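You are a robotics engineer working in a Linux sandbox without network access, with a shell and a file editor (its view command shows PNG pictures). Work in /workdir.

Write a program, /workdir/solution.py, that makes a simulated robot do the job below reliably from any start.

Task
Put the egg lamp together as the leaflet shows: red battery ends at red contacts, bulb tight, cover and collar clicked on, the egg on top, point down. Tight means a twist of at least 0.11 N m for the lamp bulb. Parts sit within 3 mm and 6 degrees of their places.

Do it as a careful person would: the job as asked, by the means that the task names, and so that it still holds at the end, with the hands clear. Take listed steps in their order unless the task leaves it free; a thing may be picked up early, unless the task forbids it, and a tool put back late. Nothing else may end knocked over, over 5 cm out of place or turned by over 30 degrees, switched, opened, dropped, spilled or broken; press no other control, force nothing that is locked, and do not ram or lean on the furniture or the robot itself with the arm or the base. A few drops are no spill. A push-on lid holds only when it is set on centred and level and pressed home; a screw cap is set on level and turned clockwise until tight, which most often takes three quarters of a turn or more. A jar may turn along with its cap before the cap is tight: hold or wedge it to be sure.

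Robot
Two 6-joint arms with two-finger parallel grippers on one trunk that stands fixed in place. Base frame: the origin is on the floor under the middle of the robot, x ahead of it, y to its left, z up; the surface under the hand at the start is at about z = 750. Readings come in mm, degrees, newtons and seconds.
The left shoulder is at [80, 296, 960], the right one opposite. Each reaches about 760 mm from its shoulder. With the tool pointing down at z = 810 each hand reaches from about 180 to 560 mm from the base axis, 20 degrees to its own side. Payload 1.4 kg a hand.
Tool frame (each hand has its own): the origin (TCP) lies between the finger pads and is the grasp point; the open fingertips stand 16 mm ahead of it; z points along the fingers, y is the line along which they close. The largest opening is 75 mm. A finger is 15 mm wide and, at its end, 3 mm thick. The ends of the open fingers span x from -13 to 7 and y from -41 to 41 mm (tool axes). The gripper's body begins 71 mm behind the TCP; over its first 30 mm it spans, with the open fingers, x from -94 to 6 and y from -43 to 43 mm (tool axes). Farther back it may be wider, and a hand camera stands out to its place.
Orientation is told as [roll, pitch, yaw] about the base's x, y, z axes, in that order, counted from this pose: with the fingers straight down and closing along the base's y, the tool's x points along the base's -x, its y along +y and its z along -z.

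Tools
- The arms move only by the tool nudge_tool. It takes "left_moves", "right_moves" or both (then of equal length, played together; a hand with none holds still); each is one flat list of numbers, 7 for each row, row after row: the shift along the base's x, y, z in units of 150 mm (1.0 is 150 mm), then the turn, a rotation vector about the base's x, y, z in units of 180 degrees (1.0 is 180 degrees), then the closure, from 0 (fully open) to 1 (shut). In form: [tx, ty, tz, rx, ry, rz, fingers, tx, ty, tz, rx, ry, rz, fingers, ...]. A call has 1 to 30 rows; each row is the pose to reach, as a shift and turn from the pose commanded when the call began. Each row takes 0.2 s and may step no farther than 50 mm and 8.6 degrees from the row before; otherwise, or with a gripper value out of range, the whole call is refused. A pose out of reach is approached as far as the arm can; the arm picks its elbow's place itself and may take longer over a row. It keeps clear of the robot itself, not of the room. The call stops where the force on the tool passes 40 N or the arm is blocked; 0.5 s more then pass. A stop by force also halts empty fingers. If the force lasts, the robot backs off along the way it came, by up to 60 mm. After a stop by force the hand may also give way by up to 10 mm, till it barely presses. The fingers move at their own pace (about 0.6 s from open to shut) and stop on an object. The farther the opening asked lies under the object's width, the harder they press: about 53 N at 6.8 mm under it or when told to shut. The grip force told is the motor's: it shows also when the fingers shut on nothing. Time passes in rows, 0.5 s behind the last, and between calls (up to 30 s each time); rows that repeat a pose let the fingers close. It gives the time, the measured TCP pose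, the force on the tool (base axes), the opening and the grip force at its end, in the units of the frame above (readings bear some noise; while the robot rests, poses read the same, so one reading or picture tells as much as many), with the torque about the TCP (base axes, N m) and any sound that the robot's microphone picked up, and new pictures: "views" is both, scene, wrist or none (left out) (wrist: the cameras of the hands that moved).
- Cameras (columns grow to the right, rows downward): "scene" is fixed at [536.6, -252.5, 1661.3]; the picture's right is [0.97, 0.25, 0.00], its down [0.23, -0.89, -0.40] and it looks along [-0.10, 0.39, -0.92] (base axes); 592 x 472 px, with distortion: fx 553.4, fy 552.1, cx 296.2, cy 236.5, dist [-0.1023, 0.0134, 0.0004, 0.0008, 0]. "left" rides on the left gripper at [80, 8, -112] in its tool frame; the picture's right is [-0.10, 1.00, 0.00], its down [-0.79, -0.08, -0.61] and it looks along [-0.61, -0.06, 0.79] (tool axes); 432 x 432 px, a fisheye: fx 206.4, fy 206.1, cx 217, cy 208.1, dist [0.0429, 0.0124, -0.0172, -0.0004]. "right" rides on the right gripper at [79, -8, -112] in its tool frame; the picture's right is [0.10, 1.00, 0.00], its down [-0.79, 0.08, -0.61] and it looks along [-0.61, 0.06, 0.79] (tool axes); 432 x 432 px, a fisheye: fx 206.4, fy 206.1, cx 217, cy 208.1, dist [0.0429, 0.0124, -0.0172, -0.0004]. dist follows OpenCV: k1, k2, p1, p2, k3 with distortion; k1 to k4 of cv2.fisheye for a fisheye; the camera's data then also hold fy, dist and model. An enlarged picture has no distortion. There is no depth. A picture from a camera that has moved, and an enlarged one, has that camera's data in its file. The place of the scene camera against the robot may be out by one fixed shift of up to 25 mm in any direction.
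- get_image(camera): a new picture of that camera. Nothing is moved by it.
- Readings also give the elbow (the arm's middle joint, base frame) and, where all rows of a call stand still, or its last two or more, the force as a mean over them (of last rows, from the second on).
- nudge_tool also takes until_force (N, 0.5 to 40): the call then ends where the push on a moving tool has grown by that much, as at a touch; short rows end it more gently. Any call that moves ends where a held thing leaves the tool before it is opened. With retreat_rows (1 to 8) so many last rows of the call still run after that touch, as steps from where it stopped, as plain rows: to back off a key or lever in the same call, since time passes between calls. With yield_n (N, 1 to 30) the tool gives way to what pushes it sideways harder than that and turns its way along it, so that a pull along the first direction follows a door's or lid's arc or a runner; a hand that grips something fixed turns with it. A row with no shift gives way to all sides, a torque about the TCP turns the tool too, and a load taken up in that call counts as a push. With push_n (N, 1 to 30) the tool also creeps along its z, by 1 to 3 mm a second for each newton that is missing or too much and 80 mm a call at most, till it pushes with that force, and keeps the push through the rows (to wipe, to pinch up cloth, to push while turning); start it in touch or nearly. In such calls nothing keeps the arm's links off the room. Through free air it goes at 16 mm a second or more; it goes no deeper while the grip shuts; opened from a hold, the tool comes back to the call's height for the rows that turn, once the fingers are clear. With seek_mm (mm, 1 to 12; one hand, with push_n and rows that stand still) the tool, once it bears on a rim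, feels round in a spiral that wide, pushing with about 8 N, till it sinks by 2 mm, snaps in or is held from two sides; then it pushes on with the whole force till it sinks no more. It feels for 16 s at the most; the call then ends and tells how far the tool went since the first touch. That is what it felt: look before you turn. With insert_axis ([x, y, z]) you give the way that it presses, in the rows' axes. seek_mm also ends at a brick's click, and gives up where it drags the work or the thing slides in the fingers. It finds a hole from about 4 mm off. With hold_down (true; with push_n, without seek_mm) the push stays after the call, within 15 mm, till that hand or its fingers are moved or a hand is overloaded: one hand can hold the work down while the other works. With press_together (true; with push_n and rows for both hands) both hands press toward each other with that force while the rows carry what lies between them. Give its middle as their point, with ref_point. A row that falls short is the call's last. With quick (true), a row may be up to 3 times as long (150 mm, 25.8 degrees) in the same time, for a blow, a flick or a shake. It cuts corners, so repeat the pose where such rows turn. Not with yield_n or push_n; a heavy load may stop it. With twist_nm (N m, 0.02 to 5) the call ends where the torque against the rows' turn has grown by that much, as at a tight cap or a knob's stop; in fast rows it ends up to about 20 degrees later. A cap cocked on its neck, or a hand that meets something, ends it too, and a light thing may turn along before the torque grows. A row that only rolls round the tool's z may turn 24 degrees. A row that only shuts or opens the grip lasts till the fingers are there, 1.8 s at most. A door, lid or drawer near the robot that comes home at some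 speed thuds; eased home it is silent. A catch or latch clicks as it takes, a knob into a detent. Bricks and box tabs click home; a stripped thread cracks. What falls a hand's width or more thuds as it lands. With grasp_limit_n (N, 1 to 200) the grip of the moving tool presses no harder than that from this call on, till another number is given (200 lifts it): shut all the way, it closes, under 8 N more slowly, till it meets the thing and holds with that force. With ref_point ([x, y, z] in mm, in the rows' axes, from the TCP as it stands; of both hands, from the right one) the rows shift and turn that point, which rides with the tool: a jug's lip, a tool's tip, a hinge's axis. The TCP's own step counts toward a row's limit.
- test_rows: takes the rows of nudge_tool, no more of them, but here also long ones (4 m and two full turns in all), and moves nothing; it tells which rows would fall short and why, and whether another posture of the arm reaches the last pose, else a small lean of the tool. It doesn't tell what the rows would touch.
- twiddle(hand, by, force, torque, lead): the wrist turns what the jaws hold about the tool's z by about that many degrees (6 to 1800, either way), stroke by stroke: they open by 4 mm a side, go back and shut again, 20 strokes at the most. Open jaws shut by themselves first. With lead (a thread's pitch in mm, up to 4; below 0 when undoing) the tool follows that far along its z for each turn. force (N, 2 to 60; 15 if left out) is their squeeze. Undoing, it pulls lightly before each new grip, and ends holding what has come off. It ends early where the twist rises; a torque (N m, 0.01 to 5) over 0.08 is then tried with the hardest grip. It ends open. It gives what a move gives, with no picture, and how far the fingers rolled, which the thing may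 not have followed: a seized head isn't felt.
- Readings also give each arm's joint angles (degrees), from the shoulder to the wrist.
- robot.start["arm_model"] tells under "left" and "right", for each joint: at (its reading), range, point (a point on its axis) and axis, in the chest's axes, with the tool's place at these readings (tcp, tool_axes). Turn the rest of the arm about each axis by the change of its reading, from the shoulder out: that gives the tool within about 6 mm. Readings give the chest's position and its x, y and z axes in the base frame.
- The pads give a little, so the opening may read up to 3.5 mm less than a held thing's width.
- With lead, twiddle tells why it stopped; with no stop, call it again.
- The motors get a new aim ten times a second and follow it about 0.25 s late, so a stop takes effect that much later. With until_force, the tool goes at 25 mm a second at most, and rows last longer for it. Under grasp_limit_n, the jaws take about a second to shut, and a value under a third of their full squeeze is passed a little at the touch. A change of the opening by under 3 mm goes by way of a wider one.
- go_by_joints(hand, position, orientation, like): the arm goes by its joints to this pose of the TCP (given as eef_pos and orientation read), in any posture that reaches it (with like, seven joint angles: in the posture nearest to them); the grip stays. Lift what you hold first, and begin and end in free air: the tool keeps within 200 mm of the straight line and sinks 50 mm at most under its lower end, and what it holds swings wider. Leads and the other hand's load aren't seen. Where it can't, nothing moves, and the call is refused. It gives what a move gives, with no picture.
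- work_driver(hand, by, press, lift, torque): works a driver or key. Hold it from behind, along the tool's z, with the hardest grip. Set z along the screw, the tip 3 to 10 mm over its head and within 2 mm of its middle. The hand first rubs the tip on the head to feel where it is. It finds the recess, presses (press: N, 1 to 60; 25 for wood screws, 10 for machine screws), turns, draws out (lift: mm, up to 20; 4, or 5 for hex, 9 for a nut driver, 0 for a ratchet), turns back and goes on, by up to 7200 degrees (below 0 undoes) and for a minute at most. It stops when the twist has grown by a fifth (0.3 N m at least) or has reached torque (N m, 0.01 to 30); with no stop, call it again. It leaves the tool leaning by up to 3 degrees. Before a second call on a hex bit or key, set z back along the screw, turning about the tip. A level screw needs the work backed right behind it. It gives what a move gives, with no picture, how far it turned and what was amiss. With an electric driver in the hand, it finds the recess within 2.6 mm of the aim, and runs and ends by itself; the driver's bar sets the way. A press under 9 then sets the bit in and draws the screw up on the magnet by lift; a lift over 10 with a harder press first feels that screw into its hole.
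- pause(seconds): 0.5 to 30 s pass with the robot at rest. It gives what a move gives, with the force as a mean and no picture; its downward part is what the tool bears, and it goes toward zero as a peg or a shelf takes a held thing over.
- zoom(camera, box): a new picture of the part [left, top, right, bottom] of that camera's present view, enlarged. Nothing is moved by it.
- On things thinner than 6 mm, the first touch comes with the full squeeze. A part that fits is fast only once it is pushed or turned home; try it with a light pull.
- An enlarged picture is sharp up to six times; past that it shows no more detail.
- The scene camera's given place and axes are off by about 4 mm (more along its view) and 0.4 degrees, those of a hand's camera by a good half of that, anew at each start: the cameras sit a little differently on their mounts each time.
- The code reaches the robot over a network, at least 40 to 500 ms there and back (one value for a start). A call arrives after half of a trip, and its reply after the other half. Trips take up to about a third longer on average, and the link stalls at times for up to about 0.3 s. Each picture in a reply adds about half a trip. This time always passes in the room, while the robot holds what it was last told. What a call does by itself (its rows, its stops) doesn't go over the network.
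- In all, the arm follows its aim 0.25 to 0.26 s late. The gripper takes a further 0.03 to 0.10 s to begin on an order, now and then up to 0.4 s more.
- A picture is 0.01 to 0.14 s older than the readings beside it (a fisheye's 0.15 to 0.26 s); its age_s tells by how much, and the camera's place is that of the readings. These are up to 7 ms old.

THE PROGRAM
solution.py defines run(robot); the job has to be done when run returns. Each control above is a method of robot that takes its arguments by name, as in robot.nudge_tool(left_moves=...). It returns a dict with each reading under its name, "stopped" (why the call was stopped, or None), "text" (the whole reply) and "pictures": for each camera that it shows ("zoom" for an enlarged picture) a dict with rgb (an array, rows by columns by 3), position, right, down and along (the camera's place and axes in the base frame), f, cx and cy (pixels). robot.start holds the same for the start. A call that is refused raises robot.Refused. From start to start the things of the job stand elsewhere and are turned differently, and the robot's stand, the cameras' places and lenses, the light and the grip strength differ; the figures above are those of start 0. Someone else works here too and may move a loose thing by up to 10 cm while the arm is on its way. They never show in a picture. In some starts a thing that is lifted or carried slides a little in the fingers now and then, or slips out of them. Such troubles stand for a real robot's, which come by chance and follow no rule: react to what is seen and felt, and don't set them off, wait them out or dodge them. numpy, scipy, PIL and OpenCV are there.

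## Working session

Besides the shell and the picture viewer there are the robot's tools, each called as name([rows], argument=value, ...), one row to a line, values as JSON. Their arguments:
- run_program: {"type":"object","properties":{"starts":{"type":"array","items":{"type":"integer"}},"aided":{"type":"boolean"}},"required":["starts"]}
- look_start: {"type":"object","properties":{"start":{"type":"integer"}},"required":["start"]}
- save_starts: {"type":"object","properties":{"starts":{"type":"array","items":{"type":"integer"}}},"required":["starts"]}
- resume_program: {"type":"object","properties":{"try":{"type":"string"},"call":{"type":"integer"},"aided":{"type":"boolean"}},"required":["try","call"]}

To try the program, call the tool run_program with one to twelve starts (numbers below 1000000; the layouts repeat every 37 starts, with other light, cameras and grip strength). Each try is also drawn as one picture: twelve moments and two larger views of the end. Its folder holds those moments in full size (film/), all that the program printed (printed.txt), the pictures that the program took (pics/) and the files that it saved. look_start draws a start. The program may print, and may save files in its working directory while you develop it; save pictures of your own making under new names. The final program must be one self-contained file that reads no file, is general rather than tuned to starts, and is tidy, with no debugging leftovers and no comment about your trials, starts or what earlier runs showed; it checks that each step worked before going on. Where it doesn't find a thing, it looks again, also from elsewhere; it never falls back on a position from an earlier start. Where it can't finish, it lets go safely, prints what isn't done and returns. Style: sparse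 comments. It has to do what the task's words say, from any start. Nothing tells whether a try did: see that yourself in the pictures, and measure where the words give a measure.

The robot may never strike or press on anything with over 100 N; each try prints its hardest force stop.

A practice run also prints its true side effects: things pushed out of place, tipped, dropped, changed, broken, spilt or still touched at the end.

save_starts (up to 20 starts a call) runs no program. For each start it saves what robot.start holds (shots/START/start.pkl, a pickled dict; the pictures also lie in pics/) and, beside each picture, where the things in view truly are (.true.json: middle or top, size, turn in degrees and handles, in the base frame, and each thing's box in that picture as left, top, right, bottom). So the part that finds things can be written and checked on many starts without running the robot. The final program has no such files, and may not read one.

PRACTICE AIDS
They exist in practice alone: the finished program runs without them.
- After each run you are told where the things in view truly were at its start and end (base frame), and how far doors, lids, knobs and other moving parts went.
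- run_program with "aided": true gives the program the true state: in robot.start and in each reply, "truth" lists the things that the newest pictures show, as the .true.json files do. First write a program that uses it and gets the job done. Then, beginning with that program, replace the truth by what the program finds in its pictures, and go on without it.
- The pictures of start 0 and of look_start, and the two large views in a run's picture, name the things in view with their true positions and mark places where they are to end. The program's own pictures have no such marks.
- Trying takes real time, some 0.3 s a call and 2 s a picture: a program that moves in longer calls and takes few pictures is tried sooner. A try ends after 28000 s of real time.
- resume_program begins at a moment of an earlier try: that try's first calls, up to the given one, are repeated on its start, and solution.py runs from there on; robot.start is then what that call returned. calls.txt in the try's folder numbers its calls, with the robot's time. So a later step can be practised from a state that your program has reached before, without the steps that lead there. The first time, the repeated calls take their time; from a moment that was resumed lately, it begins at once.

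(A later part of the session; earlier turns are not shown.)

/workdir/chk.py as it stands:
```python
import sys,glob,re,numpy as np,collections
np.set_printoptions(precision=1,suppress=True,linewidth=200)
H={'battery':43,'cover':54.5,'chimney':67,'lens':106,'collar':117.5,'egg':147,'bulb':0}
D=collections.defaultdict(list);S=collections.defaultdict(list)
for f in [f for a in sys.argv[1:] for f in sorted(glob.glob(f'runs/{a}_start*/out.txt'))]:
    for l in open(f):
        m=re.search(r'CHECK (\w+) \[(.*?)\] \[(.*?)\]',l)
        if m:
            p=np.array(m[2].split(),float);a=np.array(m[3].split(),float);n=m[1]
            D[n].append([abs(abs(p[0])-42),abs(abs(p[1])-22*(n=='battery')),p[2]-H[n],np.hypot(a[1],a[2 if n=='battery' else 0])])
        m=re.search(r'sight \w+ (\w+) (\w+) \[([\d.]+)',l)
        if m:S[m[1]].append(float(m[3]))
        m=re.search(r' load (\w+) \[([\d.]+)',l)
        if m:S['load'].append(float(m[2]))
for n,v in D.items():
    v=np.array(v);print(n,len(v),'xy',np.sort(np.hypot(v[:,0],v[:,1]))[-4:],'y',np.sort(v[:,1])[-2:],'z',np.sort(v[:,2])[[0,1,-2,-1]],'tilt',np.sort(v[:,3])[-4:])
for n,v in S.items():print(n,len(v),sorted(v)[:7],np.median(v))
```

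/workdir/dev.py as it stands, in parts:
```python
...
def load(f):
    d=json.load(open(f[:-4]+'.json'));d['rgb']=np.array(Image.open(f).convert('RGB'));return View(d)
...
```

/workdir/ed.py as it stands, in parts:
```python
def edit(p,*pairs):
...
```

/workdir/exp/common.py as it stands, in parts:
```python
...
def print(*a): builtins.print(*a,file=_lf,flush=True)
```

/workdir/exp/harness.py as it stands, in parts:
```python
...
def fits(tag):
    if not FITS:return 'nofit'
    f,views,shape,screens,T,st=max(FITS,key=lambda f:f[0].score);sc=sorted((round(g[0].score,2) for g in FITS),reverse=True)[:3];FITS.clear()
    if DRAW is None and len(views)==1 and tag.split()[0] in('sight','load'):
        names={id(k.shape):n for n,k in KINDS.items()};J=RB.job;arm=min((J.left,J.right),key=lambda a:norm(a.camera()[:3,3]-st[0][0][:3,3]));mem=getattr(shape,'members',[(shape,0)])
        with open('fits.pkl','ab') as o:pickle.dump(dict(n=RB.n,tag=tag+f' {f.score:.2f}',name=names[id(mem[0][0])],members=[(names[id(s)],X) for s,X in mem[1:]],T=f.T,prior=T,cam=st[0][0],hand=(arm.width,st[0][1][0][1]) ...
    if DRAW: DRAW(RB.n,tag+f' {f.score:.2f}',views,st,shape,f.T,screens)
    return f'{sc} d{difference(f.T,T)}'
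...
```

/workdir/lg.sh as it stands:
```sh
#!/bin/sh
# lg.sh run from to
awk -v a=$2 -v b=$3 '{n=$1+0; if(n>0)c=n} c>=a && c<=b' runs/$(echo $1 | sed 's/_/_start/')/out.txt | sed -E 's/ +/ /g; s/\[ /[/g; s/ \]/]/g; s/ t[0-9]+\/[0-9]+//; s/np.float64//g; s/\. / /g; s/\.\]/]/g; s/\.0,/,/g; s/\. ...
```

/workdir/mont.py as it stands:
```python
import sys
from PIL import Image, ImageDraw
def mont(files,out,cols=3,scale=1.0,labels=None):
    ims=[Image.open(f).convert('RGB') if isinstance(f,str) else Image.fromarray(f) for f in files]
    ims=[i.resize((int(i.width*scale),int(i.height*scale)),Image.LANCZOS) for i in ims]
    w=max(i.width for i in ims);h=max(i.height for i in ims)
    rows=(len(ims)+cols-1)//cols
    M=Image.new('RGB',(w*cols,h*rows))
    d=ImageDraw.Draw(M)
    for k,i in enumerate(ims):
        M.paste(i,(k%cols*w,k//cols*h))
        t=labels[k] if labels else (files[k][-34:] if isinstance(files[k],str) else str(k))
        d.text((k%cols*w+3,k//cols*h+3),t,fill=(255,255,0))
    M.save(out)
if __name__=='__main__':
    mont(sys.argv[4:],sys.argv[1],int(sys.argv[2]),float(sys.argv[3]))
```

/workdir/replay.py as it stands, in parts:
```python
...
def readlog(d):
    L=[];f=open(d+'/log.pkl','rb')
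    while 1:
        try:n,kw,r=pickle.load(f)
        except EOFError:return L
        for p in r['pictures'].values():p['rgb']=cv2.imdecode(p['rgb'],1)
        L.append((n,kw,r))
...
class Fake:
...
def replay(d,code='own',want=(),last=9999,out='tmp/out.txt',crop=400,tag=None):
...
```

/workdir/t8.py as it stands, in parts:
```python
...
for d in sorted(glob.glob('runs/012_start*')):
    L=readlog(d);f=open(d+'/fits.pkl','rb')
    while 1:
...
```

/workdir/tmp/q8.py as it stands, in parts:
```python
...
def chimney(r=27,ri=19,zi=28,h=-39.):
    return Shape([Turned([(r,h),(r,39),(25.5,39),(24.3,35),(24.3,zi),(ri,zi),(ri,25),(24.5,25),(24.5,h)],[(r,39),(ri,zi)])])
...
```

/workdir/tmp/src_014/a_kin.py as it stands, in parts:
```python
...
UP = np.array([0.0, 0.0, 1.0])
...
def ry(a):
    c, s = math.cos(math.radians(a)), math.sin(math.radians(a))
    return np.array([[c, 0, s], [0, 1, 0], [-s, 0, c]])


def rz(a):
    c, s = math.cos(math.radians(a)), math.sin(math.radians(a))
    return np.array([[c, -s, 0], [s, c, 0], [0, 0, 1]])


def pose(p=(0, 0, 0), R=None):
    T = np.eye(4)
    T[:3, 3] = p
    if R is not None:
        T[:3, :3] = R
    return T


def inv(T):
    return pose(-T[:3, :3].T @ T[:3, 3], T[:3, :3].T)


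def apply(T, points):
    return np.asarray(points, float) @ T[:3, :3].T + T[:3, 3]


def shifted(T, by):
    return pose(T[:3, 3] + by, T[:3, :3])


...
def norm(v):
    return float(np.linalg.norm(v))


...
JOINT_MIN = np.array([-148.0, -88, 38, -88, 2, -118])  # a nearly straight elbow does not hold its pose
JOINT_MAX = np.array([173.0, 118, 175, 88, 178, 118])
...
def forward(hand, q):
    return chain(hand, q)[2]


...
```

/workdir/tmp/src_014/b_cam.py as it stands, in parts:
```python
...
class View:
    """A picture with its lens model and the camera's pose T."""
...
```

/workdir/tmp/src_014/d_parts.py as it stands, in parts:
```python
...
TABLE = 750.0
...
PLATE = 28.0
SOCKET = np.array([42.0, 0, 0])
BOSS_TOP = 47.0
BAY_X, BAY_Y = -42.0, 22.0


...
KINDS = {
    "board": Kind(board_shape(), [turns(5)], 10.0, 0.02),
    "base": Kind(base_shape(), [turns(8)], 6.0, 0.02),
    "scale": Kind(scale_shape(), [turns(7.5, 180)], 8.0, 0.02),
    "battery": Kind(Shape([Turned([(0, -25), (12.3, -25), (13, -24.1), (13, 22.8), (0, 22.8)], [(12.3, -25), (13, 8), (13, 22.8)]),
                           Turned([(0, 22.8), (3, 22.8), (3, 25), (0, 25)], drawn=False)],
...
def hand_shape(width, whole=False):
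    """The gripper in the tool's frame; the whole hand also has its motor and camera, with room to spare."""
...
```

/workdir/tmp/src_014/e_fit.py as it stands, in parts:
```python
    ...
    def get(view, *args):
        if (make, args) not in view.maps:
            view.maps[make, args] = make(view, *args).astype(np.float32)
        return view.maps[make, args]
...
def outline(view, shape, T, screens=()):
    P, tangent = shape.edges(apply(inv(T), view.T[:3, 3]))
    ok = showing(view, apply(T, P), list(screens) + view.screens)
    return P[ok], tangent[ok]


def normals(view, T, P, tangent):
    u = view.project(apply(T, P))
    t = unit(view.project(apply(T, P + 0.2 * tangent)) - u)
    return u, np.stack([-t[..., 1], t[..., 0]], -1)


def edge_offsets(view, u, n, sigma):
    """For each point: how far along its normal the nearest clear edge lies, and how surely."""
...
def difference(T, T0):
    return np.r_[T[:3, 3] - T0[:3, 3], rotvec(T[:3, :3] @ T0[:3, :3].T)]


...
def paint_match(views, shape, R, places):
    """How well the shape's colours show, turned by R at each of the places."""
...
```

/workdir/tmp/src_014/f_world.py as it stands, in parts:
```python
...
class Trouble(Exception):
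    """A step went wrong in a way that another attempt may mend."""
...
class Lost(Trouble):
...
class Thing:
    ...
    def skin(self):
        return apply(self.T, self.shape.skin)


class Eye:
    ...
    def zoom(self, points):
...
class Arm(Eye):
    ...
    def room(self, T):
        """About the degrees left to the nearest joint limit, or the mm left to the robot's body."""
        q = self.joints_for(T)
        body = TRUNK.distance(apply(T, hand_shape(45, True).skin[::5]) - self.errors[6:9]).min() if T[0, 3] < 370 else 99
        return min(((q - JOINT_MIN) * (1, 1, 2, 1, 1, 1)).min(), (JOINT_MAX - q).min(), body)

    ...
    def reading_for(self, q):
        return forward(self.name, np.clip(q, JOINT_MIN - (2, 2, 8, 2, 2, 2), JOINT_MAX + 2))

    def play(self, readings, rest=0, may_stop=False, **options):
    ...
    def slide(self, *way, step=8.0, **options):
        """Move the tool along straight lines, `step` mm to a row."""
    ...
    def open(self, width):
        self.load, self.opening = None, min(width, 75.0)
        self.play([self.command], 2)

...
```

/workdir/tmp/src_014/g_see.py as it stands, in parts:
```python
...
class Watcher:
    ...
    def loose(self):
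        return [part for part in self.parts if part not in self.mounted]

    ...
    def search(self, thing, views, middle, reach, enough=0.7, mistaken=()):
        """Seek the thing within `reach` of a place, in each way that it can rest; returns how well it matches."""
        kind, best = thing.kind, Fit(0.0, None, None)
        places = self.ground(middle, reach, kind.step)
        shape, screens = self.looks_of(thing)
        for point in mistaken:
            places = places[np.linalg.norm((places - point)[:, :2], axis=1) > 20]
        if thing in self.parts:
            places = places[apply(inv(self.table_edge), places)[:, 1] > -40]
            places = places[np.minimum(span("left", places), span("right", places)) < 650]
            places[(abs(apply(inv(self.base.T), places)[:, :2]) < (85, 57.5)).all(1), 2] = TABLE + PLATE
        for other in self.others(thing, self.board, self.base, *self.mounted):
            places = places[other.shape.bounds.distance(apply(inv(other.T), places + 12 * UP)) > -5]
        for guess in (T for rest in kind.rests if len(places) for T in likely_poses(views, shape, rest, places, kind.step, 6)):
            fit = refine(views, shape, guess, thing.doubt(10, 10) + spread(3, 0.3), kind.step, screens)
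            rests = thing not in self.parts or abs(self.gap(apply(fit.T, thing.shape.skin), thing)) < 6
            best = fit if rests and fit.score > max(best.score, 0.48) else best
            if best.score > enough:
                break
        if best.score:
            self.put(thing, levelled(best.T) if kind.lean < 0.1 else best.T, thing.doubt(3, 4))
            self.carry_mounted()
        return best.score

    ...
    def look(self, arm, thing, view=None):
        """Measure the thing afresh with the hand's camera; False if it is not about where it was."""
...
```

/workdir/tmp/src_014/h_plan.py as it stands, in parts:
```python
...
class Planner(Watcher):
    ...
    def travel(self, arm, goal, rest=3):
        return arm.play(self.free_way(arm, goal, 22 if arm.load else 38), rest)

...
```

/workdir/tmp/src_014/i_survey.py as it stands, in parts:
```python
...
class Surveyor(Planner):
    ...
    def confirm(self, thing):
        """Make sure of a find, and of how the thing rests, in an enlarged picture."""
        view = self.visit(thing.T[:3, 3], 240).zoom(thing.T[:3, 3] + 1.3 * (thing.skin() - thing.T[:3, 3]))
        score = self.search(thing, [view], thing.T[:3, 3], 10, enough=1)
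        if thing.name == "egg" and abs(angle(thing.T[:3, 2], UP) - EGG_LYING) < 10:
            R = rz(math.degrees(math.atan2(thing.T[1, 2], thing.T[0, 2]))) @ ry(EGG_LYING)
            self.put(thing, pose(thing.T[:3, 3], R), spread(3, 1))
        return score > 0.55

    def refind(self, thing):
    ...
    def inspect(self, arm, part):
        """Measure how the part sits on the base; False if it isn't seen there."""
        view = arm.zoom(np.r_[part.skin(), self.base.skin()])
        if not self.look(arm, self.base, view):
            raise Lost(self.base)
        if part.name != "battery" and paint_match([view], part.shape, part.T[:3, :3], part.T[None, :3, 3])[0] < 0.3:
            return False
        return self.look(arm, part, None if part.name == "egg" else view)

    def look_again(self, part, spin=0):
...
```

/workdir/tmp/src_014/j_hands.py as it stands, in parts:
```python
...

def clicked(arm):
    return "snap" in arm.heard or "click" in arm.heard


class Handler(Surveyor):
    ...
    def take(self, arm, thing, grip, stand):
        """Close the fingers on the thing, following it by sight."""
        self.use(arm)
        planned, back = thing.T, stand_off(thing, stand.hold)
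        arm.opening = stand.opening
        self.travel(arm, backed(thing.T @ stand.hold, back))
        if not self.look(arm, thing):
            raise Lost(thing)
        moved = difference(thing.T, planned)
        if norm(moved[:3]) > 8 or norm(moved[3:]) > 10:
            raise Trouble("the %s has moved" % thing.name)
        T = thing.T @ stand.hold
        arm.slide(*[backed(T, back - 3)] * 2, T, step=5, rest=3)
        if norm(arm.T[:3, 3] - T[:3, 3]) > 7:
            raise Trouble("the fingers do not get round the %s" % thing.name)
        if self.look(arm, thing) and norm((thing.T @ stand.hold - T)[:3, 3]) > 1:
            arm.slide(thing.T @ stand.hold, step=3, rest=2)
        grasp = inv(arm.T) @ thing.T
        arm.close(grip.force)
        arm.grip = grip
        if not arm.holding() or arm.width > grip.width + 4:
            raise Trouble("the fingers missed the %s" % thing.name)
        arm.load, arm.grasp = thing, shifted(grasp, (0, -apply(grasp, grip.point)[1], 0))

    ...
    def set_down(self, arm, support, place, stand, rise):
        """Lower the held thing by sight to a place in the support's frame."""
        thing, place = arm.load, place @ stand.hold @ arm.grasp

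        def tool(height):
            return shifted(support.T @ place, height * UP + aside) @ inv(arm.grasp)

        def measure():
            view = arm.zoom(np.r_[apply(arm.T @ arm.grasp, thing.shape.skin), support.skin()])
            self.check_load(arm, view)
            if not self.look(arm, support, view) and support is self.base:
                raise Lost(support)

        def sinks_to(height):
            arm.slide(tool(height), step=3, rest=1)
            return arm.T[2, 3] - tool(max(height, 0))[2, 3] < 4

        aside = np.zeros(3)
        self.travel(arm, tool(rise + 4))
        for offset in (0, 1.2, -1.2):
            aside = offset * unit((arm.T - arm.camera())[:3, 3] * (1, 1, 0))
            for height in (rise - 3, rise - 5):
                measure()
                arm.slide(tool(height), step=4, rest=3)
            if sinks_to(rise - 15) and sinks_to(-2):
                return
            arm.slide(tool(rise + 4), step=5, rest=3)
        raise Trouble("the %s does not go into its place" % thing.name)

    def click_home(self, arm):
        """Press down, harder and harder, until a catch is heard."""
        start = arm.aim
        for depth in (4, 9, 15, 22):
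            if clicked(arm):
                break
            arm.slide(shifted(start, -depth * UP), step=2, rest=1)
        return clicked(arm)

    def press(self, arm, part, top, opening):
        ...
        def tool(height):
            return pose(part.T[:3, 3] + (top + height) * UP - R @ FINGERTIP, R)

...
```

```bash
cd /workdir; grep -l "row 1 steps farther" runs/01[2-4]_start*/out.txt; cat replay.py dev.py py show.py ed.py; grep -n -i "refus\|farther" runs/014_start9/calls.txt | head; sed -n 186,192p runs/014_start9/calls.txt | cut -c1-600
```

```text
runs/012_start2/out.txt
"""replay.py rundir [code=own|new[:exp]] [calls a-b,..]: rerun the program on logged replies, drawing fits to tmp/a.png"""
import sys,pickle,glob,copy,numpy as np,cv2
from mont import mont
def readlog(d):
    L=[];f=open(d+'/log.pkl','rb')
    while 1:
        try:n,kw,r=pickle.load(f)
        except EOFError:return L
        for p in r['pictures'].values():p['rgb']=cv2.imdecode(p['rgb'],1)
        L.append((n,kw,r))
class Done(BaseException):pass
class Fake:
    class Refused(Exception):pass
    def __init__(s,L,last):s.L=L;s.i=0;s.start=L[0][2];s.last=last
    def __getattr__(s,name):
        def f(**kw):
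            s.i+=1
            if s.i>=len(s.L) or s.i>s.last or s.L[s.i][0]!=name:raise Done(s.i,name)
            return s.L[s.i][2]
        return f
def replay(d,code='own',want=(),last=9999,out='tmp/out.txt',crop=400,tag=None):
    import dev
    ims=[];labs=[]
    def DRAW(n,t,views,st,shape,T,screens):
        if n in want and (tag is None or any(x in t for x in tag.split(','))):
            for v,(vT,sc) in list(zip(views,st))[::-1][:3]:
                v=copy.copy(v);v.T=vT;v.screens=sc;ims.append(dev.draw(v,[(shape,T,screens)],2 if v.dist is None else 4,crop));labs.append(f'{d[-8:]} {n} {t}')
    src=open(d+'/solution.py').read() if code=='own' else ''.join(open(f).read() for f in sorted(glob.glob('src/*.py'))+['exp/harness.py']+[f'exp/{e}.py' for e in code.split(':')[1:]])
    open('tmp/replayed.py','w').write(src)
    G=dict(OUT=out,DRAW=DRAW);exec(compile(src,'tmp/replayed.py','exec'),G)
    try:G['run'](Fake(readlog(d),last))
    except Done as e:print('stopped',e)
    return G,ims,labs
if __name__=='__main__':
    want=[i for r in (sys.argv[3].split(',') if len(sys.argv)>3 else []) for i in range(int(r.split('-')[0]),int(r.split('-')[-1])+1)]
    G,ims,labs=replay(sys.argv[1],sys.argv[2] if len(sys.argv)>2 else 'own',want,max(want or [9999]),tag=sys.argv[4] if len(sys.argv)>4 else None)
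    if ims:mont(ims[:20],'tmp/a.png',min(5,len(ims)),1 if len(ims)<=10 else .85,labs)
import glob,json,pickle,os,sys,time
from PIL import Image
from scipy import optimize
for f in sorted(glob.glob('/workdir/src/*.py')): exec(compile(open(f).read(),f,'exec'))
from mont import mont
np.set_printoptions(precision=2,suppress=True,linewidth=200)
def load(f):
    d=json.load(open(f[:-4]+'.json'));d['rgb']=np.array(Image.open(f).convert('RGB'));return View(d)
def truths(s):
    seen={}
    for c in('scene','left','right'):
        for t in json.load(open(f'/workdir/shots/{s}/pics/000_{c}.true.json'))['things']: seen[(t['name'],tuple(t['centre']))]=t
    return list(seen.values())
def tr(s,name): return [t for t in truths(s) if t['name'].endswith(name)]
def bright(im,g=0.6):
    im=im/max(1,np.percentile(im,99.5));return (np.clip(im,0,1)**g*255).astype(np.uint8)
def grid(im,k=2,step=20,box=None):
    x0,y0=(0,0) if box is None else box[:2]
    if box is not None: im=im[box[1]:box[3],box[0]:box[2]]
    im=cv2.resize(bright(im),None,fx=k,fy=k,interpolation=cv2.INTER_CUBIC)
    for x in range(-(x0%step),im.shape[1]//k,step):
        cv2.putText(im,str(x+x0),(x*k,26),0,0.35,(0,255,255))
        for y in range(-(y0%step),im.shape[0]//k,step): cv2.circle(im,(x*k+k//2,y*k+k//2),1,(0,255,255),-1)
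    for y in range(-(y0%step),im.shape[0]//k,step): cv2.putText(im,str(y+y0),(0,y*k),0,0.35,(0,255,255))
    return im
def draw(v,items,k=2,crop=None):
    im=cv2.resize(bright(v.rgb),None,fx=k,fy=k,interpolation=cv2.INTER_CUBIC);U=[]
    for it in items:
        sh,T=it[:2]
        P,t=outline(v,sh,T,(list(it[2]) if len(it)>2 else [])+v.screens)
        if not len(P):continue
        u,n=normals(v,T,P,t);o,w=edge_offsets(v,u,n,1.0);U.append(u)
        for p,ww in zip(u,w): cv2.circle(im,tuple(int(x) for x in((p+.5)*k-.5)*8),10,(0,255,0) if ww>.4 else(255,0,255),-1,cv2.LINE_AA,3)
    if crop and U:
        U=np.concatenate(U);c=(U.min(0)+U.max(0))/2*k;r=(U.max(0)-U.min(0)).max()/2*k*1.15
        im=cv2.resize(cv2.getRectSubPix(im,(int(2*r),int(2*r)),tuple(c)),(crop,crop),interpolation=cv2.INTER_AREA)
    return im

def rough(v,sh,T,reach=35,yaws=(0,),prior=None,top=6,tilts=((0,0),)):
    mm=norm(T[:3,3]-v.T[:3,3])/v.f[0];S=lattice(reach,max(0.8,2.5*mm))
    Ts=[pose(T[:3,3]+unit(T[:3,3]-v.T[:3,3])*dz,rot([a,b,0])@rz(y)@T[:3,:3]) for y in yaws for dz in(-16,-8,0,8,16) for a,b in tilts]
    sc=sweep(v,sh,Ts,S,2.5);o=np.argsort(-sc.max(1))[:top]
    return max((refine([v],sh,shifted(Ts[i],S[sc[i].argmax()]),spread(10,5) if prior is None else prior,sigmas=(12,8,5,3,2,1.4,1)) for i in o),key=lambda f:f.score)
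import inspect
from scipy.spatial import cKDTree
def defaults(make): return {k:v.default for k,v in inspect.signature(make).parameters.items()}
def tune(make,par,obs,fixed=(),sigmas=(4,3,2,2,1.4,1.4,1),prior=None,sd=2.0):
    free=[k for k in par if k not in fixed];par=dict(par);p0=dict(par);prior=spread(10,3) if prior is None else prior
    for sg in sigmas:
        sh=make(**par);alt=[make(**{**par,k:par[k]+.2}) for k in free];K=len(free);N=K+6*len(obs)
        H=np.zeros((N,N));g=np.zeros(N);H[:K,:K]=np.eye(K)/sd**2;g[:K]=[(p0[k]-par[k])/sd**2 for k in free];sc=[]
        for i,(v,T) in enumerate(obs):
            P,t=outline(v,sh,T,v.screens);u,n=normals(v,T,P,t);o,w=edge_offsets(v,u,n,sg);W=apply(T,P);sc.append(w.mean())
            J=np.stack([((v.project(W+.1*e)-u)*n).sum(-1)*10 for e in np.eye(3)],-1);J=np.c_[J,np.cross(W-T[:3,3],J)*math.pi/180]
            D=[]
            for a in alt:
                P2,t2=a.edges(apply(inv(T),v.T[:3,3]));u2,n2=normals(v,T,P2,t2)
                d,j=cKDTree(np.c_[P2,n2*6]).query(np.c_[P,n*6])
                x=((u2[j]-u)*unit(n+n2[j])).sum(-1)/.2;x[(d>3)|(abs(x)>2.2*np.linalg.norm(J[:,:3],axis=1))]=0;D.append(x)
            J=np.c_[np.array(D).T,J];ix=np.r_[:K,K+6*i:K+6*i+6]
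            H[np.ix_(ix,ix)]+=J.T@(J*w[:,None])/4;g[ix]+=J.T@(w*o)/4;H[K+6*i:K+6*i+6,K+6*i:K+6*i+6]+=prior
        x=np.linalg.solve(H,g)
        for k,d in zip(free,x):par[k]+=d
        for i,o in enumerate(obs):o[1]=refine([o[0]],make(**par),stepped(o[1],x[K+6*i:K+6*i+6]),prior,sigmas=(sg,)).T
    print(np.array(sc),', '.join(f'{k}={v:.2f}' for k,v in par.items()),flush=True)
    return par
def runlog(d):
    "list of (name,kw,reply,{cam:View}) with pictures attached"
    L=pickle.load(open(d+'/log.pkl','rb'));out=[]
    files={c:sorted(glob.glob(f'{d}/pics/*_{c}.png'),key=lambda f:int(f.split('/')[-1].split('_')[0])) for c in('left','right','scene','zoom')};k={c:0 for c in files}
    for n,kw,r in L:
        V={}
        for c in r['pictures']:
            V[c]=files[c][k[c]];k[c]+=1
        out.append((n,kw,r,V))
    return out
def read(r,h): return pose(r[h+'_eef_pos'],Rotation.from_euler('xyz',r[h+'_orientation'],degrees=True).as_matrix()@FINGERS_DOWN)
#!/bin/sh
OMP_NUM_THREADS=1 PYTHONPATH=/workdir:$PYTHONPATH exec python3 "$@"
"""show.py cols scale run:call ...  -> tmp/a.png"""
import sys
from dev import *
from replay import readlog
ims=[];C={}
for a in sys.argv[3:]:
    d,i=a.split(':');d='runs/'+d.replace('_','_start')
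    C[d]=C.get(d) or readlog(d);i=int(i)
    while not C[d][i][2]['pictures']:i+=1
    ims.append(bright(list(C[d][i][2]['pictures'].values())[0]['rgb']))
mont(ims,'tmp/a.png',int(sys.argv[1]),float(sys.argv[2]),sys.argv[3:])
def edit(p,*pairs):
    s=open(p).read()
    for a,b in pairs:
        if isinstance(a,tuple):
            i=s.index(a[0]);j=s.index(a[1],i) if a[1] else len(s);s=s[:i]+b+s[j:]
        else:
            assert a in s,(p,a);s=s.replace(a,b)
    open(p,'w').write(s)
186 446.8 s zoom
187 480.2 s nudge_tool
188 480.4 s zoom
189 482.7 s nudge_tool
190 483.6 s go_by_joints
191 484.5 s go_by_joints
192 516.7 s nudge_tool
```

```bash
cd /workdir; cat > tmp/rows.py <<'E'
import replay,numpy as np,sys
from scipy.spatial.transform import Rotation as R
np.set_printoptions(precision=1,suppress=True,linewidth=200)
old=replay.Fake.__getattr__
def ga(s,name):
    f=old(s,name)
    def g(**kw):
        if s.i==int(sys.argv[2]) and name=='nudge_tool':
            r=np.reshape(kw.get('left_moves') or kw.get('right_moves'),(-1,7))*[150,150,150,180,180,180,1];print(r);sys.exit()
        return f(**kw)
    return g
replay.Fake.__getattr__=ga
replay.replay(sys.argv[1],out='tmp/out_%s.txt'%sys.argv[2])
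E
(time ./py tmp/rows.py runs/014_start19 186) 2>&1 | tail -30
```

```text
[[ -0.8  -0.   -2.5   1.6   2.2   0.6   0.4]
 [-39.6  30.9 -59.7  11.2  14.    1.3   0.4]
 [-39.6  30.9 -59.7  11.2  14.    1.3   0.4]
 [-37.9  28.4 -54.2  10.7  13.4   1.3   0.4]
 [-28.4  19.5 -35.2   8.3  10.5   1.3   0.4]
 [-18.5  10.2 -30.4   5.8   7.5   1.3   0.4]
 [-11.    2.8 -27.3   4.    5.3   1.3   0.4]
 [ -8.8  -0.2 -28.8   3.2   4.5   1.3   0.4]
 [ -8.8  -0.2 -28.8   3.2   4.5   1.3   0.4]
 [ -8.8  -0.2 -28.8   3.2   4.5   1.3   0.4]
 [ -8.8  -0.2 -28.8   3.2   4.5   1.3   0.4]]

real	2m0.860s
user	1m59.719s
sys	0m0.745s
```

```bash
cd /workdir; python3 chk.py 012 014; cat > tmp/lip.py <<'E'
from dev import *
from replay import readlog
out=[]
for d in sorted(glob.glob('runs/01[24]_start*')):
    if not os.path.exists(d+'/fits.pkl'):continue
    F=[];f=open(d+'/fits.pkl','rb')
    while 1:
        try:F.append(pickle.load(f))
        except EOFError:break
    F=[x for x in F if x['name']=='chimney']
    if not F:continue
    L=readlog(d);row=[]
    for x in F:
        p=L[x['n']][2]['pictures']
        if 'zoom' not in p:continue
        v=View(p['zoom']);v.T=x['cam'];v.screens=[(hand_shape(round(x['hand'][0])),x['hand'][1])]
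        sh=KINDS['chimney'].shape;T=x['T']
        P,t=outline(v,sh,T,[(KINDS[n].shape,X) for n,X in x['screens']])
        k=(abs(P[:,2]-28)<.1)&(np.hypot(P[:,0],P[:,1])<20)
        w=edge_offsets(v,*normals(v,T,P[k],t[k]),1.5)[1] if k.sum() else [0]
        row.append(f"{x['tag'][0]}{x['tag'][-3:]}/{np.mean(w):.2f}({k.sum()})")
    print(d[5:],*row,flush=True)
E
./py tmp/lip.py
```

```text
battery 50 xy [5.1 7.5 7.7 8.2] y [2.  2.2] z [-1.7 -1.6  5.5  5.6] tilt [5.  5.3 5.4 7. ]
cover 21 xy [1.5 1.6 1.7 1.9] y [1.3 1.6] z [0.1 0.2 1.8 1.9] tilt [0.7 0.8 1.5 3.4]
bulb 133 xy [1.6 1.8 2.1 2.1] y [1.  1.1] z [55.7 56.8 66.3 66.6] tilt [5.3 5.6 6.1 9.3]
chimney 21 xy [1.1 1.6 1.6 1.8] y [1.5 1.5] z [-3.2 -3.1  0.7  3.9] tilt [3.7 4.2 5.7 6.1]
lens 22 xy [3.2 3.8 3.8 3.8] y [3.3 3.3] z [-2.5 -1.4  0.8  0.8] tilt [3.4 7.1 7.1 7.1]
collar 19 xy [1.  1.  1.1 1.6] y [1.1 1.6] z [-0.9 -0.2  0.7  0.8] tilt [0.4 0.4 0.5 1.3]
egg 24 xy [2.5 2.5 2.5 2.5] y [2.4 2.5] z [-0.7  0.   2.3  2.3] tilt [ 9.   9.  13.4 19.4]
board 304 [0.56, 0.57, 0.58, 0.58, 0.58, 0.58, 0.59] 0.73
base 997 [0.0, 0.0, 0.0, 0.0, 0.0, 0.12, 0.18] 0.81
battery 169 [0.07, 0.57, 0.63, 0.64, 0.65, 0.65, 0.66] 0.8
load 699 [0.48, 0.48, 0.49, 0.55, 0.57, 0.58, 0.6] 0.86
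cover 91 [0.62, 0.63, 0.64, 0.65, 0.66, 0.67, 0.67] 0.8
bulb 417 [0.56, 0.63, 0.68, 0.69, 0.73, 0.74, 0.75] 0.92
chimney 81 [0.52, 0.54, 0.63, 0.64, 0.65, 0.66, 0.67] 0.84
lens 75 [0.54, 0.6, 0.74, 0.79, 0.81, 0.82, 0.82] 0.89
collar 69 [0.78, 0.78, 0.79, 0.8, 0.8, 0.81, 0.82] 0.89
egg 84 [0.26, 0.33, 0.34, 0.61, 0.65, 0.69, 0.73] 0.915
012_start0 s.92/0.84(34) s.89/0.89(25) l.90/0.94(24) l.84/0.83(24) l.86/0.84(24) s.85/0.60(32)
012_start1 s.87/0.70(54) s.89/0.73(44) l.95/0.92(44) s.68/0.87(32) s.63/0.62(28) l.65/0.27(26) l.76/0.44(27) l.75/0.38(27) s.54/0.14(30)
012_start12 s.81/0.96(23) s.87/0.02(1) l.80/0.00(0) l.86/0.00(0) l.89/0.00(0) s.75/0.39(14)
012_start13 s.90/0.81(41) s.89/0.78(35) l.92/0.92(35) l.88/0.76(35) l.88/0.82(35) s.86/0.75(41)
012_start14 s.89/0.82(41) s.92/0.91(35) l.94/0.96(35) l.91/0.89(35) l.89/0.89(35) s.81/0.81(52) s.77/0.83(47) l.82/0.54(44) l.85/0.78(44) l.86/0.84(44) s.64/0.86(45) s.70/0.84(50)
012_start3 s.83/0.77(34) s.90/0.94(25) l.90/0.95(24) l.85/0.83(25) l.82/0.80(25) s.76/0.57(32)
012_start4 s.89/0.84(32) s.88/0.95(25) l.91/0.97(25) l.84/0.80(24) l.81/0.78(24) s.80/0.63(32)
012_start6 s.72/0.74(31) s.79/0.95(24) l.78/0.92(24) l.85/0.74(24) l.84/0.77(24) s.82/0.62(31)
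012_start7 s.89/0.77(41) s.92/0.90(35) l.92/0.91(35) l.83/0.72(35) l.83/0.76(35) s.82/0.85(51) s.88/0.78(43) l.84/0.60(41) l.89/0.77(41) l.91/0.82(41) s.87/0.74(51)
012_start8 s.91/0.86(51) s.91/0.87(45) l.91/0.84(43) s.86/0.77(52) s.90/0.80(44) l.91/0.84(43) l.88/0.89(43) l.86/0.90(43) s.76/0.89(32) s.74/0.81(25) l.71/0.49(24) l.79/0.80(24) l.81/0.79(24) s.76/0.62(32)
014_start10 s.85/0.84(24) s.91/0.00(0) l.93/0.00(0) s.82/0.82(23) s.88/0.00(2) l.89/0.00(2) l.84/0.00(0) l.86/0.00(0) s.84/0.69(21)
014_start11 s.84/0.85(34) s.87/0.89(25) l.90/0.90(25) s.65/0.06(59) s.67/0.12(59) l.67/0.09(59) l.69/0.23(59) l.70/0.24(59) l.60/0.17(59) l.61/0.21(59) s.52/0.16(59)
014_start15 s.85/0.78(34) s.90/0.95(26) l.93/0.94(26) s.83/0.83(32) s.90/0.97(25) l.89/0.90(24) l.77/0.81(23) l.77/0.73(23) s.85/0.79(58) s.84/0.81(44) l.82/0.61(44) l.79/0.77(44) l.83/0.79(44) s.66/0.85(46)
014_start16 s.87/0.71(42) s.90/0.90(35) l.90/0.91(35) l.78/0.83(34) l.77/0.78(34) s.82/0.71(39)
014_start17 s.81/0.87(24) s.89/0.98(4) l.79/0.00(0) l.88/0.00(0) l.86/0.00(0) s.81/0.69(20)
014_start19 s.90/0.80(34) s.93/0.93(25) l.92/0.91(25) l.85/0.82(25) l.85/0.80(25) s.78/0.81(31)
014_start2 s.76/0.77(35) s.78/0.87(25) l.83/0.98(24) l.88/0.89(24) l.87/0.92(24) s.83/0.65(32)
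014_start5 s.87/0.74(54) s.89/0.76(44) l.92/0.90(44) l.84/0.88(44) l.86/0.92(44) s.74/0.89(39) s.75/0.81(35) l.73/0.51(35) l.79/0.82(35) l.80/0.74(37) s.82/0.75(41)
014_start7 s.81/0.95(22) s.87/0.00(0) l.80/0.00(0) l.86/0.00(0) l.87/0.00(0) s.78/0.72(18)
014_start9 s.82/0.97(24) s.83/0.02(1) l.81/0.00(0) l.86/0.00(0) l.88/0.00(0) s.78/0.36(14)
```

```bash
cd /workdir; for f in runs/012_start*/out.txt; do echo $f $(grep -c TROUBLE $f); grep -E "TROUBLE|thud" $f | sed -E 's/ +/ /g; s/ t[0-9]+\/[0-9]+ / /; s/q \[.*\] w/w/' | cut -c1-170 | head -6; done
```

```text
runs/012_start0/out.txt 1
 160 TROUBLE the bulb does not sit right
runs/012_start1/out.txt 2
 45 TROUBLE stopped in row 8 (right hand): the held thing left the tool; the commanded pose is now the measured one
 228 TROUBLE stopped in row 14 (left hand): the held thing left the tool; the commanded pose is now the measured one
runs/012_start12/out.txt 1
 45 TROUBLE the base is not to be found
runs/012_start13/out.txt 2
 64 TROUBLE the battery does not sit right
 250 TROUBLE the lens has moved
runs/012_start14/out.txt 0
runs/012_start2/out.txt 12
 100 TROUBLE the bulb is not to be found
 120 TROUBLE the bulb is not to be found
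 141 TROUBLE the bulb is not to be found
 155 TROUBLE the bulb is not to be found
 170 TROUBLE the bulb is not to be found
 188 TROUBLE the bulb is not to be found
runs/012_start3/out.txt 0
runs/012_start4/out.txt 2
 26 TROUBLE the base is not to be found
 286 TROUBLE stopped in row 8 (right hand): the held thing left the tool; the commanded pose is now the measured one
runs/012_start5/out.txt 7
 63 TROUBLE the battery does not sit right
 135 TROUBLE no hand can bring the bulb to its place
 137 TROUBLE no hand can bring the bulb to its place
 139 TROUBLE no hand can bring the bulb to its place
 141 TROUBLE no hand can bring the bulb to its place
 143 TROUBLE no hand can bring the bulb to its place
runs/012_start6/out.txt 0
runs/012_start7/out.txt 3
 60 TROUBLE the fingers do not get round the battery
 66 TROUBLE the fingers do not get round the battery
 96 TROUBLE the battery does not go into its place
runs/012_start8/out.txt 4
 26 TROUBLE the base is not to be found
 85 TROUBLE stopped in row 10 (right hand): the held thing left the tool; the commanded pose is now the measured one
 269 TROUBLE stopped in row 13 (left hand): the held thing left the tool; the commanded pose is now the measured one
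 398 TROUBLE stopped in row 10 (right hand): the held thing left the tool; the commanded pose is now the measured one
```

```bash
cd /workdir; for a in "014_2 46 82" "014_10 112 150" "014_15 284 325"; do echo == $a; ./lg.sh $a 170 | grep -E "search|DROP|TROUBLE|TAKE|REFIND"; done
```

```text
== 014_2 46 82
 46 TROUBLE dropped
 51 REFIND battery nofit |err [18.3 -9.6 47.3] tilt 90.2 true [269, 97, 800] t11 y-44.0
 56 search battery 0.7470823453278628 [0.75] d[1.3 -0.1 -1.2 0.8 0.6 4.4] |err [0.7 -1.7 -1.3] tilt 91.0 true [288, 77, 773] t58 y-55.0
 58 search battery 0.5386351272976998 [0.54, 0.21, 0.18] d[-0.4 -0.6 0.9 1.2 0.8 4.2] |err [0.4 -2.4 0.9] tilt 91.4 true [288, 77, 773] t58 y-55.0
 58 search battery 0.0 [0.48, 0.42, 0.31] d[-7.5 -3.2 1.3 -0.1 -0 12] |err [-0.7 10.4 74.3] tilt 90.2 true [288, 77, 773] t58 y-55.0
 60 search battery 0.0 [0.68, 0.42, 0.31] d[-8.3 -3.5 1.1 -0.1 -0.1 15.6] |err [-0.7 10.4 74.3] tilt 90.2 true [288, 77, 773] t58 y-55.0
 62 search battery 0.0 [0.73, 0.42, 0.31] d[-8.4 -3.7 1.1 -0.1 -0.1 15.9] |err [-0.7 10.4 74.3] tilt 90.2 true [288, 77, 773] t58 y-55.0
 64 search battery 0.0 [0.43, 0.4, 0.32] d[-5.7 -2.2 2.7 0.1 0.1 6.5] |err [-0.7 10.4 74.3] tilt 90.2 true [288, 77, 773] t58 y-55.0
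 64 TROUBLE the battery is not to be found
 66 REFIND battery nofit |err [-0.7 10.4 74.3] tilt 90.2 true [288, 77, 773] t58 y-55.0
 70 search battery 0.7289371978220561 [0.73] d[1 0.3 0.4 0.6 0.4 3.4] |err [0.5 -1.3 0.4] tilt 90.8 true [288, 77, 773] t58 y-55.0
 72 search battery 0.572509458426382 [0.57, 0.23, 0.22] d[-0.2 -0.9 0.1 1.2 0.8 4.5] |err [0.2 -2.3 0.1] tilt 91.4 true [288, 77, 773] t58 y-55.0
 72 TAKE battery right 26 cost 1.6 lean 100 tilt 9 44
== 014_10 112 150
 118 DROP lens [437.9 68.9 817.9]
 120 TROUBLE dropped
 125 REFIND lens nofit |err [-87.8 -44.1 32.3] tilt 0.1 true [517, 121, 786] t0 y-149.0
 129 search lens 0.6478433194816867 [0.65] d[0.3 -1.6 1.8 -0.5 0.7 -0] |err [-0.5 -1.7 1.8] tilt 0.9 true [426, 81, 769] t0 y-160.0
 131 search lens 0.8498278618444236 [0.85] d[0.4 -0.8 -0.8 -0 1.5 0.2] |err [-0.1 -2.5 -0.8] tilt 1.5 true [426, 81, 769] t0 y-160.0
 131 TAKE battery right 26 cost 4.4 lean 50 tilt 40 33
 134 TROUBLE the battery is not to be found
 137 REFIND battery nofit |err [-9.6 -107.1 -1] tilt 90.2 true [496, 206, 771] t134 y-159.0
 142 search battery 0.8300369071547152 [0.83] d[-1.1 -1.6 -2.2 0 0 1.1] |err [0.6 -0.6 -0.2] tilt 90.0 true [496, 206, 771] t134 y-159.0
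 144 search battery 0.7374634196804564 [0.74, 0.43, 0.22] d[-0.7 0.6 -1.9 0.2 -0.4 1.1] |err [-0.1 -0 0.1] tilt 90.5 true [496, 206, 771] t134 y-159.0
 144 TAKE battery left 26 cost 0.3 lean 80 tilt 10 44
== 014_15 284 325
 305 TROUBLE the lens is not to be found
 307 REFIND lens nofit |err [4.4 3.5 0.8] tilt 7.2 true [487, -178, 856] t0 y-15.0
 307 REFIND base nofit |err [0.7 2 0.5] tilt 0.1 true [516, -208, 774] t0 y134.0
 311 search base 0.5837036879909436 [0.58, 0.23, 0.23] d[-0.3 -1.5 0.7 -0.4 -0.4 -2.7] |err [0.4 0.6 0.5] tilt 0.0 true [516, -208, 774] t0 y134.0
 317 TAKE collar right 56 cost 1.9 lean 30 tilt 29 63
```

```bash
cd /workdir; ./lg.sh 014_15 296 318 190 | grep -v " [lr] [0-9]* at"; ./py show.py 4 0.9 014_15:302 014_15:305 014_15:313 014_2:58
```

```text
 296 load True [0.77] d[-0 0.1 0.1 0.4 -0.3 0] in hand [5.1 0.2 19.7] [-37 -0.5 -43.8] |err [3.8 1.5 -0.3] tilt 0.2 true [484, -178, 872] t0 y-15.0
 296 sight right base True [0.79, 0.79] d[-0.1 -0.2 0.3 -0 0 -0] |err [1.9 0.5 0.5] tilt 0.0 true [516, -208, 774] t0 y134.0
 299 SET lens at [42.6 -0.5 105.9] want [42 0 106]
 303 sight right base True [0.8, 0.8] d[-0.5 -0.3 0.6 0.1 0.1 0] |err [1.4 0.2 0.5] tilt 0.0 true [516, -208, 774] t0 y134.0
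 303 sight right lens True [0.6, 0.59, 0.59] d[3.5 0.1 0.6 -3.4 6.5 0.1] |err [4.9 1.9 0.8] tilt 7.2 true [487, -178, 856] t0 y-15.0
 303 CHECK lens [40.2 -3.3 106.8] [-2.1 -6.8 56.9] TRUE [([41.7, 0, 106], 0, -149.0)]
 305 sight right base True [0.76, 0.76, 0.76] d[0.4 2 -0.4 -0.1 -0.3 0.4] |err [0.7 2 0.5] tilt 0.1 true [516, -208, 774] t0 y134.0
 305 CHECK lens [40.2 -3.3 106.8] [-2.1 -6.8 56.9] TRUE [([41.7, 0, 106], 0, -149.0)]
 305 TROUBLE the lens is not to be found
 307 REFIND lens nofit |err [4.4 3.5 0.8] tilt 7.2 true [487, -178, 856] t0 y-15.0
 307 REFIND base nofit |err [0.7 2 0.5] tilt 0.1 true [516, -208, 774] t0 y134.0
 311 search base 0.5837036879909436 [0.58, 0.23, 0.23] d[-0.3 -1.5 0.7 -0.4 -0.4 -2.7] |err [0.4 0.6 0.5] tilt 0.0 true [516, -208, 774] t0 y134.0
 313 sight right base True [0.66, 0.63, 0.62] d[-0.6 1.3 1.6 0.3 0 0.3] |err [-0.3 1.1 0.5] tilt 0.0 true [516, -208, 774] t0 y134.0
 313 CHECK lens [40.2 -3.3 106.8] [-2.1 -6.8 56.9] TRUE [([41.7, 0, 106], 0, -149.0)]
 315 sight right base True [0.77, 0.77, 0.77] d[2.7 1.2 1 -0.1 -0.4 0.2] |err [1.1 2.4 0.5] tilt 0.0 true [516, -208, 774] t0 y134.0
 315 sight right lens True [0.92] d[-2.9 -0.7 -3.4 3.4 -6.4 -0.1] |err [2.1 3.2 -2.5] tilt 0.1 true [487, -178, 856] t0 y-15.0
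 315 CHECK lens [41.7 -0.7 103.5] [-0.1 0.1 57.3] TRUE [([41.7, 0, 106], 0, -149.0)]
CHECKPOINT lens 315
 317 stock [0.79, 0.69, 0.76]
 317 TAKE collar right 56 cost 1.9 lean 30 tilt 29 63
```

View /workdir/tmp/a.png

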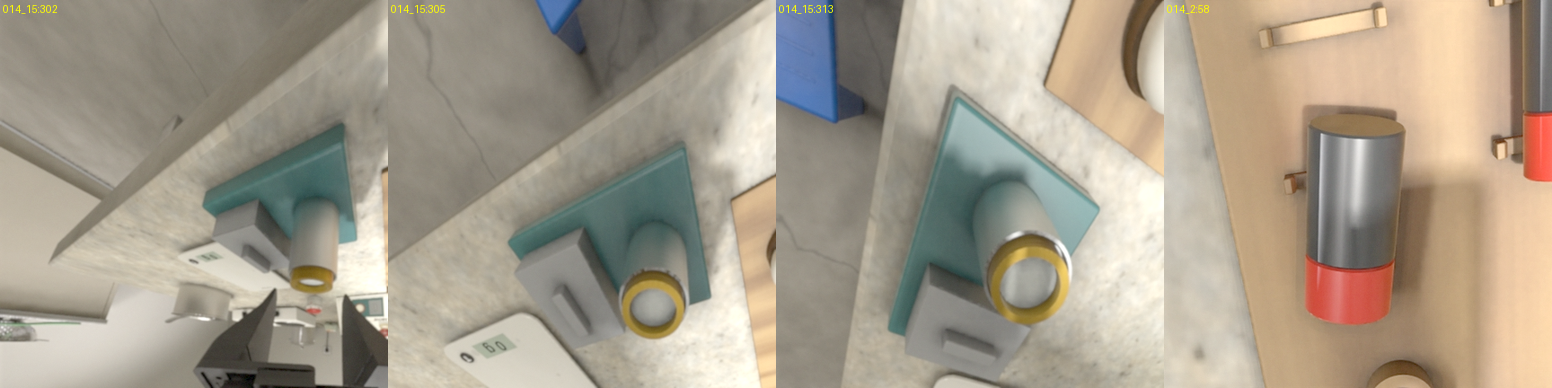

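```bash
cd /workdir; cat > tmp/e1.py <<'E'
from ed import edit
edit('src/f_world.py',
("""        return forward(self.name, np.clip(q, JOINT_MIN - (2, 2, 8, 2, 2, 2), JOINT_MAX + 2))
""","""        \"\"\"The pose for these joints, drawn in where the elbow would be too straight.\"\"\"
        q = q + max(0.0, JOINT_MIN[2] - 8 - q[2]) * np.array([0, -0.5, 1, -0.5, 0, 0])
        return forward(self.name, np.clip(q, JOINT_MIN - (2, 2, 8, 2, 2, 2), JOINT_MAX + 2))
"""))
edit('src/j_hands.py',
("""def clicked(arm):
""","""def lip_missing(view, chimney):
    \"\"\"The chimney's ends differ only by the lip inside its top.\"\"\"
    P, tangent = outline(view, chimney.shape, chimney.T)
    lip = np.hypot(P[:, 0], P[:, 1]) < 20
    return lip.sum() > 20 and edge_offsets(view, *normals(view, chimney.T, P[lip], tangent[lip]), 1.5)[1].mean() < 0.3


def clicked(arm):
"""),
("""        if not self.look(arm, thing):
            raise Lost(thing)
        moved = difference(thing.T, planned)
        if norm(moved[:3]) > 8 or norm(moved[3:]) > 10:
            raise Trouble("the %s has moved" % thing.name)
        T = thing.T @ stand.hold
""","""        view = arm.zoom(thing.skin())
        if not self.look(arm, thing, view):
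            raise Lost(thing)
        if thing.name == "chimney" and lip_missing(view, thing):
            thing.T = thing.T @ pose(R=ry(180))
        T, moved = thing.T @ stand.hold, difference(thing.T, planned)
        if norm(moved[:3]) > 8 or norm(moved[3:]) > 10 or arm.room(T) < -4:
            raise Trouble("the %s does not lie as expected" % thing.name)
"""),
(("        def sinks_to(height):","    def click_home"),"""        self.travel(arm, tool(rise + 4))
        for _ in range(2):
            for height in (rise - 3, rise - 5):
                measure()
                arm.slide(tool(height), step=4, rest=3)
            if self.sink(arm, tool(rise - 15), 4) and self.sink(arm, tool(-2), 6):
                return
            arm.slide(tool(rise + 4), step=5, rest=3)
        raise Trouble("the %s does not go into its place" % thing.name)

    def sink(self, arm, goal, within):
        \"\"\"Lower the tool to the goal; where a rim holds it up, rub round in a widening spiral.\"\"\"
        spiral = [shifted(goal, (2 + a / 360) * rz(a)[:, 0]) for a in range(0, 1080, 30)]
        for way in [[goal]] + [spiral[i:i + 6] for i in range(0, len(spiral), 6)]:
            arm.slide(*way, step=3, rest=1)
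            if arm.T[2, 3] < goal[2, 3] + within:
                return True
        return False

"""),
("height * UP + aside) @","height * UP) @"))
edit('src/g_see.py',
("""            places[(abs(apply(inv(self.base.T), places)[:, :2]) < (85, 57.5)).all(1), 2] = TABLE + PLATE
""","""            over_base = apply(inv(self.base.T), places)[:, :2]
            places[(abs(over_base) < (85, 57.5)).all(1), 2] = TABLE + PLATE
            if self.loose() == [thing]:
                places[np.linalg.norm(over_base - SOCKET[:2], axis=1) < 12, 2] = TABLE + EGG_SEAT
"""))
edit('src/d_parts.py',("BOSS_TOP = 47.0\n","BOSS_TOP = 47.0\nEGG_SEAT = 120.0\n"))
edit('src/i_survey.py',
("        return score > 0.55\n","        return score > 0.52\n"),
("""        if part.name != "battery" and paint_match([view], part.shape, part.T[:3, :3], part.T[None, :3, 3])[0] < 0.3:
            return False
        return self.look(arm, part, None if part.name == "egg" else view)
""","""        if not self.look(arm, part, None if part.name == "egg" else view):
            return False
        return part.name == "battery" or paint_match([view], part.shape, part.T[:3, :3], part.T[None, :3, 3])[0] > 0.3
"""))
E
./py tmp/e1.py; ./ev.sh 014_7 "DROP|TROUBLE|search egg|CHECKPOINT|CHECK egg|sight .* egg" 190| sed -n '/CHECKPOINT collar/,$p' | head -20
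```

```text
CHECKPOINT collar 306
 310 sight right egg True [0.98] d[-2.1 -0.3 2. 0.8 1.1 0.2] |err [-0.8 -0.7 2.6] tilt 0.9 true [378, -63, 790] t0 y-47.0
 312 sight right egg True [0.87, 0.86, 0.86] d[-0.6 0.5 -0.4 0.3 -0.1 -0.3] |err [-1.4 -0.3 2.2] tilt 1.2 true [378, -63, 790] t0 y-47.0
 316 DROP egg [482.1 -190.3 921.3]
 318 TROUBLE dropped
 333 sight right egg True [0.65, 0.64, 0.64] d[-1.3 -0.7 -1.3 1. 9.9 4.7] |err [0.1 0.4 -0.2] tilt 8.9 true [479, -178, 897] t63 y-74.0
 333 CHECK egg [39.6 0.6 147.] [-6.4 6.3 56.6] TRUE [([37.6, 2.4, 147], 63, 70)]
 336 sight right egg False [0.26, 0.23, 0.23] d[-6.4 -1.7 11.5 -6.8 12.8 1.] |err [0.6 0.1 -0.2] tilt 8.9 true [479, -178, 897] t63 y-74.0
 336 CHECK egg [39.6 0.6 147.] [-6.4 6.3 56.6] TRUE [([37.6, 2.4, 147], 63, 70)]
 336 TROUBLE the egg is not to be found
 345 sight right egg False [0.33, 0.25, 0.24] d[-10.9 3.1 5.3 7.3 8.8 -0.9] |err [1.3 -1.7 0.] tilt 9.0 true [479, -178, 897] t63 y-74.0
 345 CHECK egg [39.6 0.6 147.] [-6.4 6.3 56.6] TRUE [([37.6, 2.4, 147], 63, 70)]
 348 sight right egg False [0.34, 0.33, 0.3] d[-3.5 -3.2 10.1 -2.3 16.7 0.8] |err [0.2 -0.2 0.] tilt 9.0 true [479, -178, 897] t63 y-74.0
 348 CHECK egg [39.6 0.6 147.] [-6.4 6.3 56.6] TRUE [([37.6, 2.4, 147], 63, 70)]
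 352 search egg 0.5339924586404736 [0.53, 0.45, 0.39] d[0.5 -0.2 6.1 0.4 0.7 5.] |err [-149.3 4.4 -118.9] tilt 76.7 true [479, -178, 897] t63 y-74.0
 354 search egg 0.0 [0.16, 0.15, 0.15] d[2.7 -0.5 -19.5 -1.7 0.4 12.1] |err [-149.3 4.4 -118.9] tilt 76.7 true [479, -178, 897] t63 y-74.0
 354 search egg 0.0 [0.39, 0.37, 0.36] d[1.9 4.2 -8.4 -0.7 0.2 1.4] |err [0.2 -0.2 0.] tilt 9.0 true [479, -178, 897] t63 y-74.0
 356 search egg 0.0 [0.56, 0.46, 0.39] d[2.8 1.9 -12.9 0.3 0.1 2.1] |err [0.2 -0.2 0.] tilt 9.0 true [479, -178, 897] t63 y-74.0
 358 search egg 0.0 [0.52, 0.51, 0.47] d[4.2 1.2 -15.2 0.2 0.3 2.4] |err [0.2 -0.2 0.] tilt 9.0 true [479, -178, 897] t63 y-74.0
 360 search egg 0.0 [0.55, 0.46, 0.42] d[2.4 -7.3 -8.3 0.5 -0. -0.8] |err [0.2 -0.2 0.] tilt 9.0 true [479, -178, 897] t63 y-74.0
```

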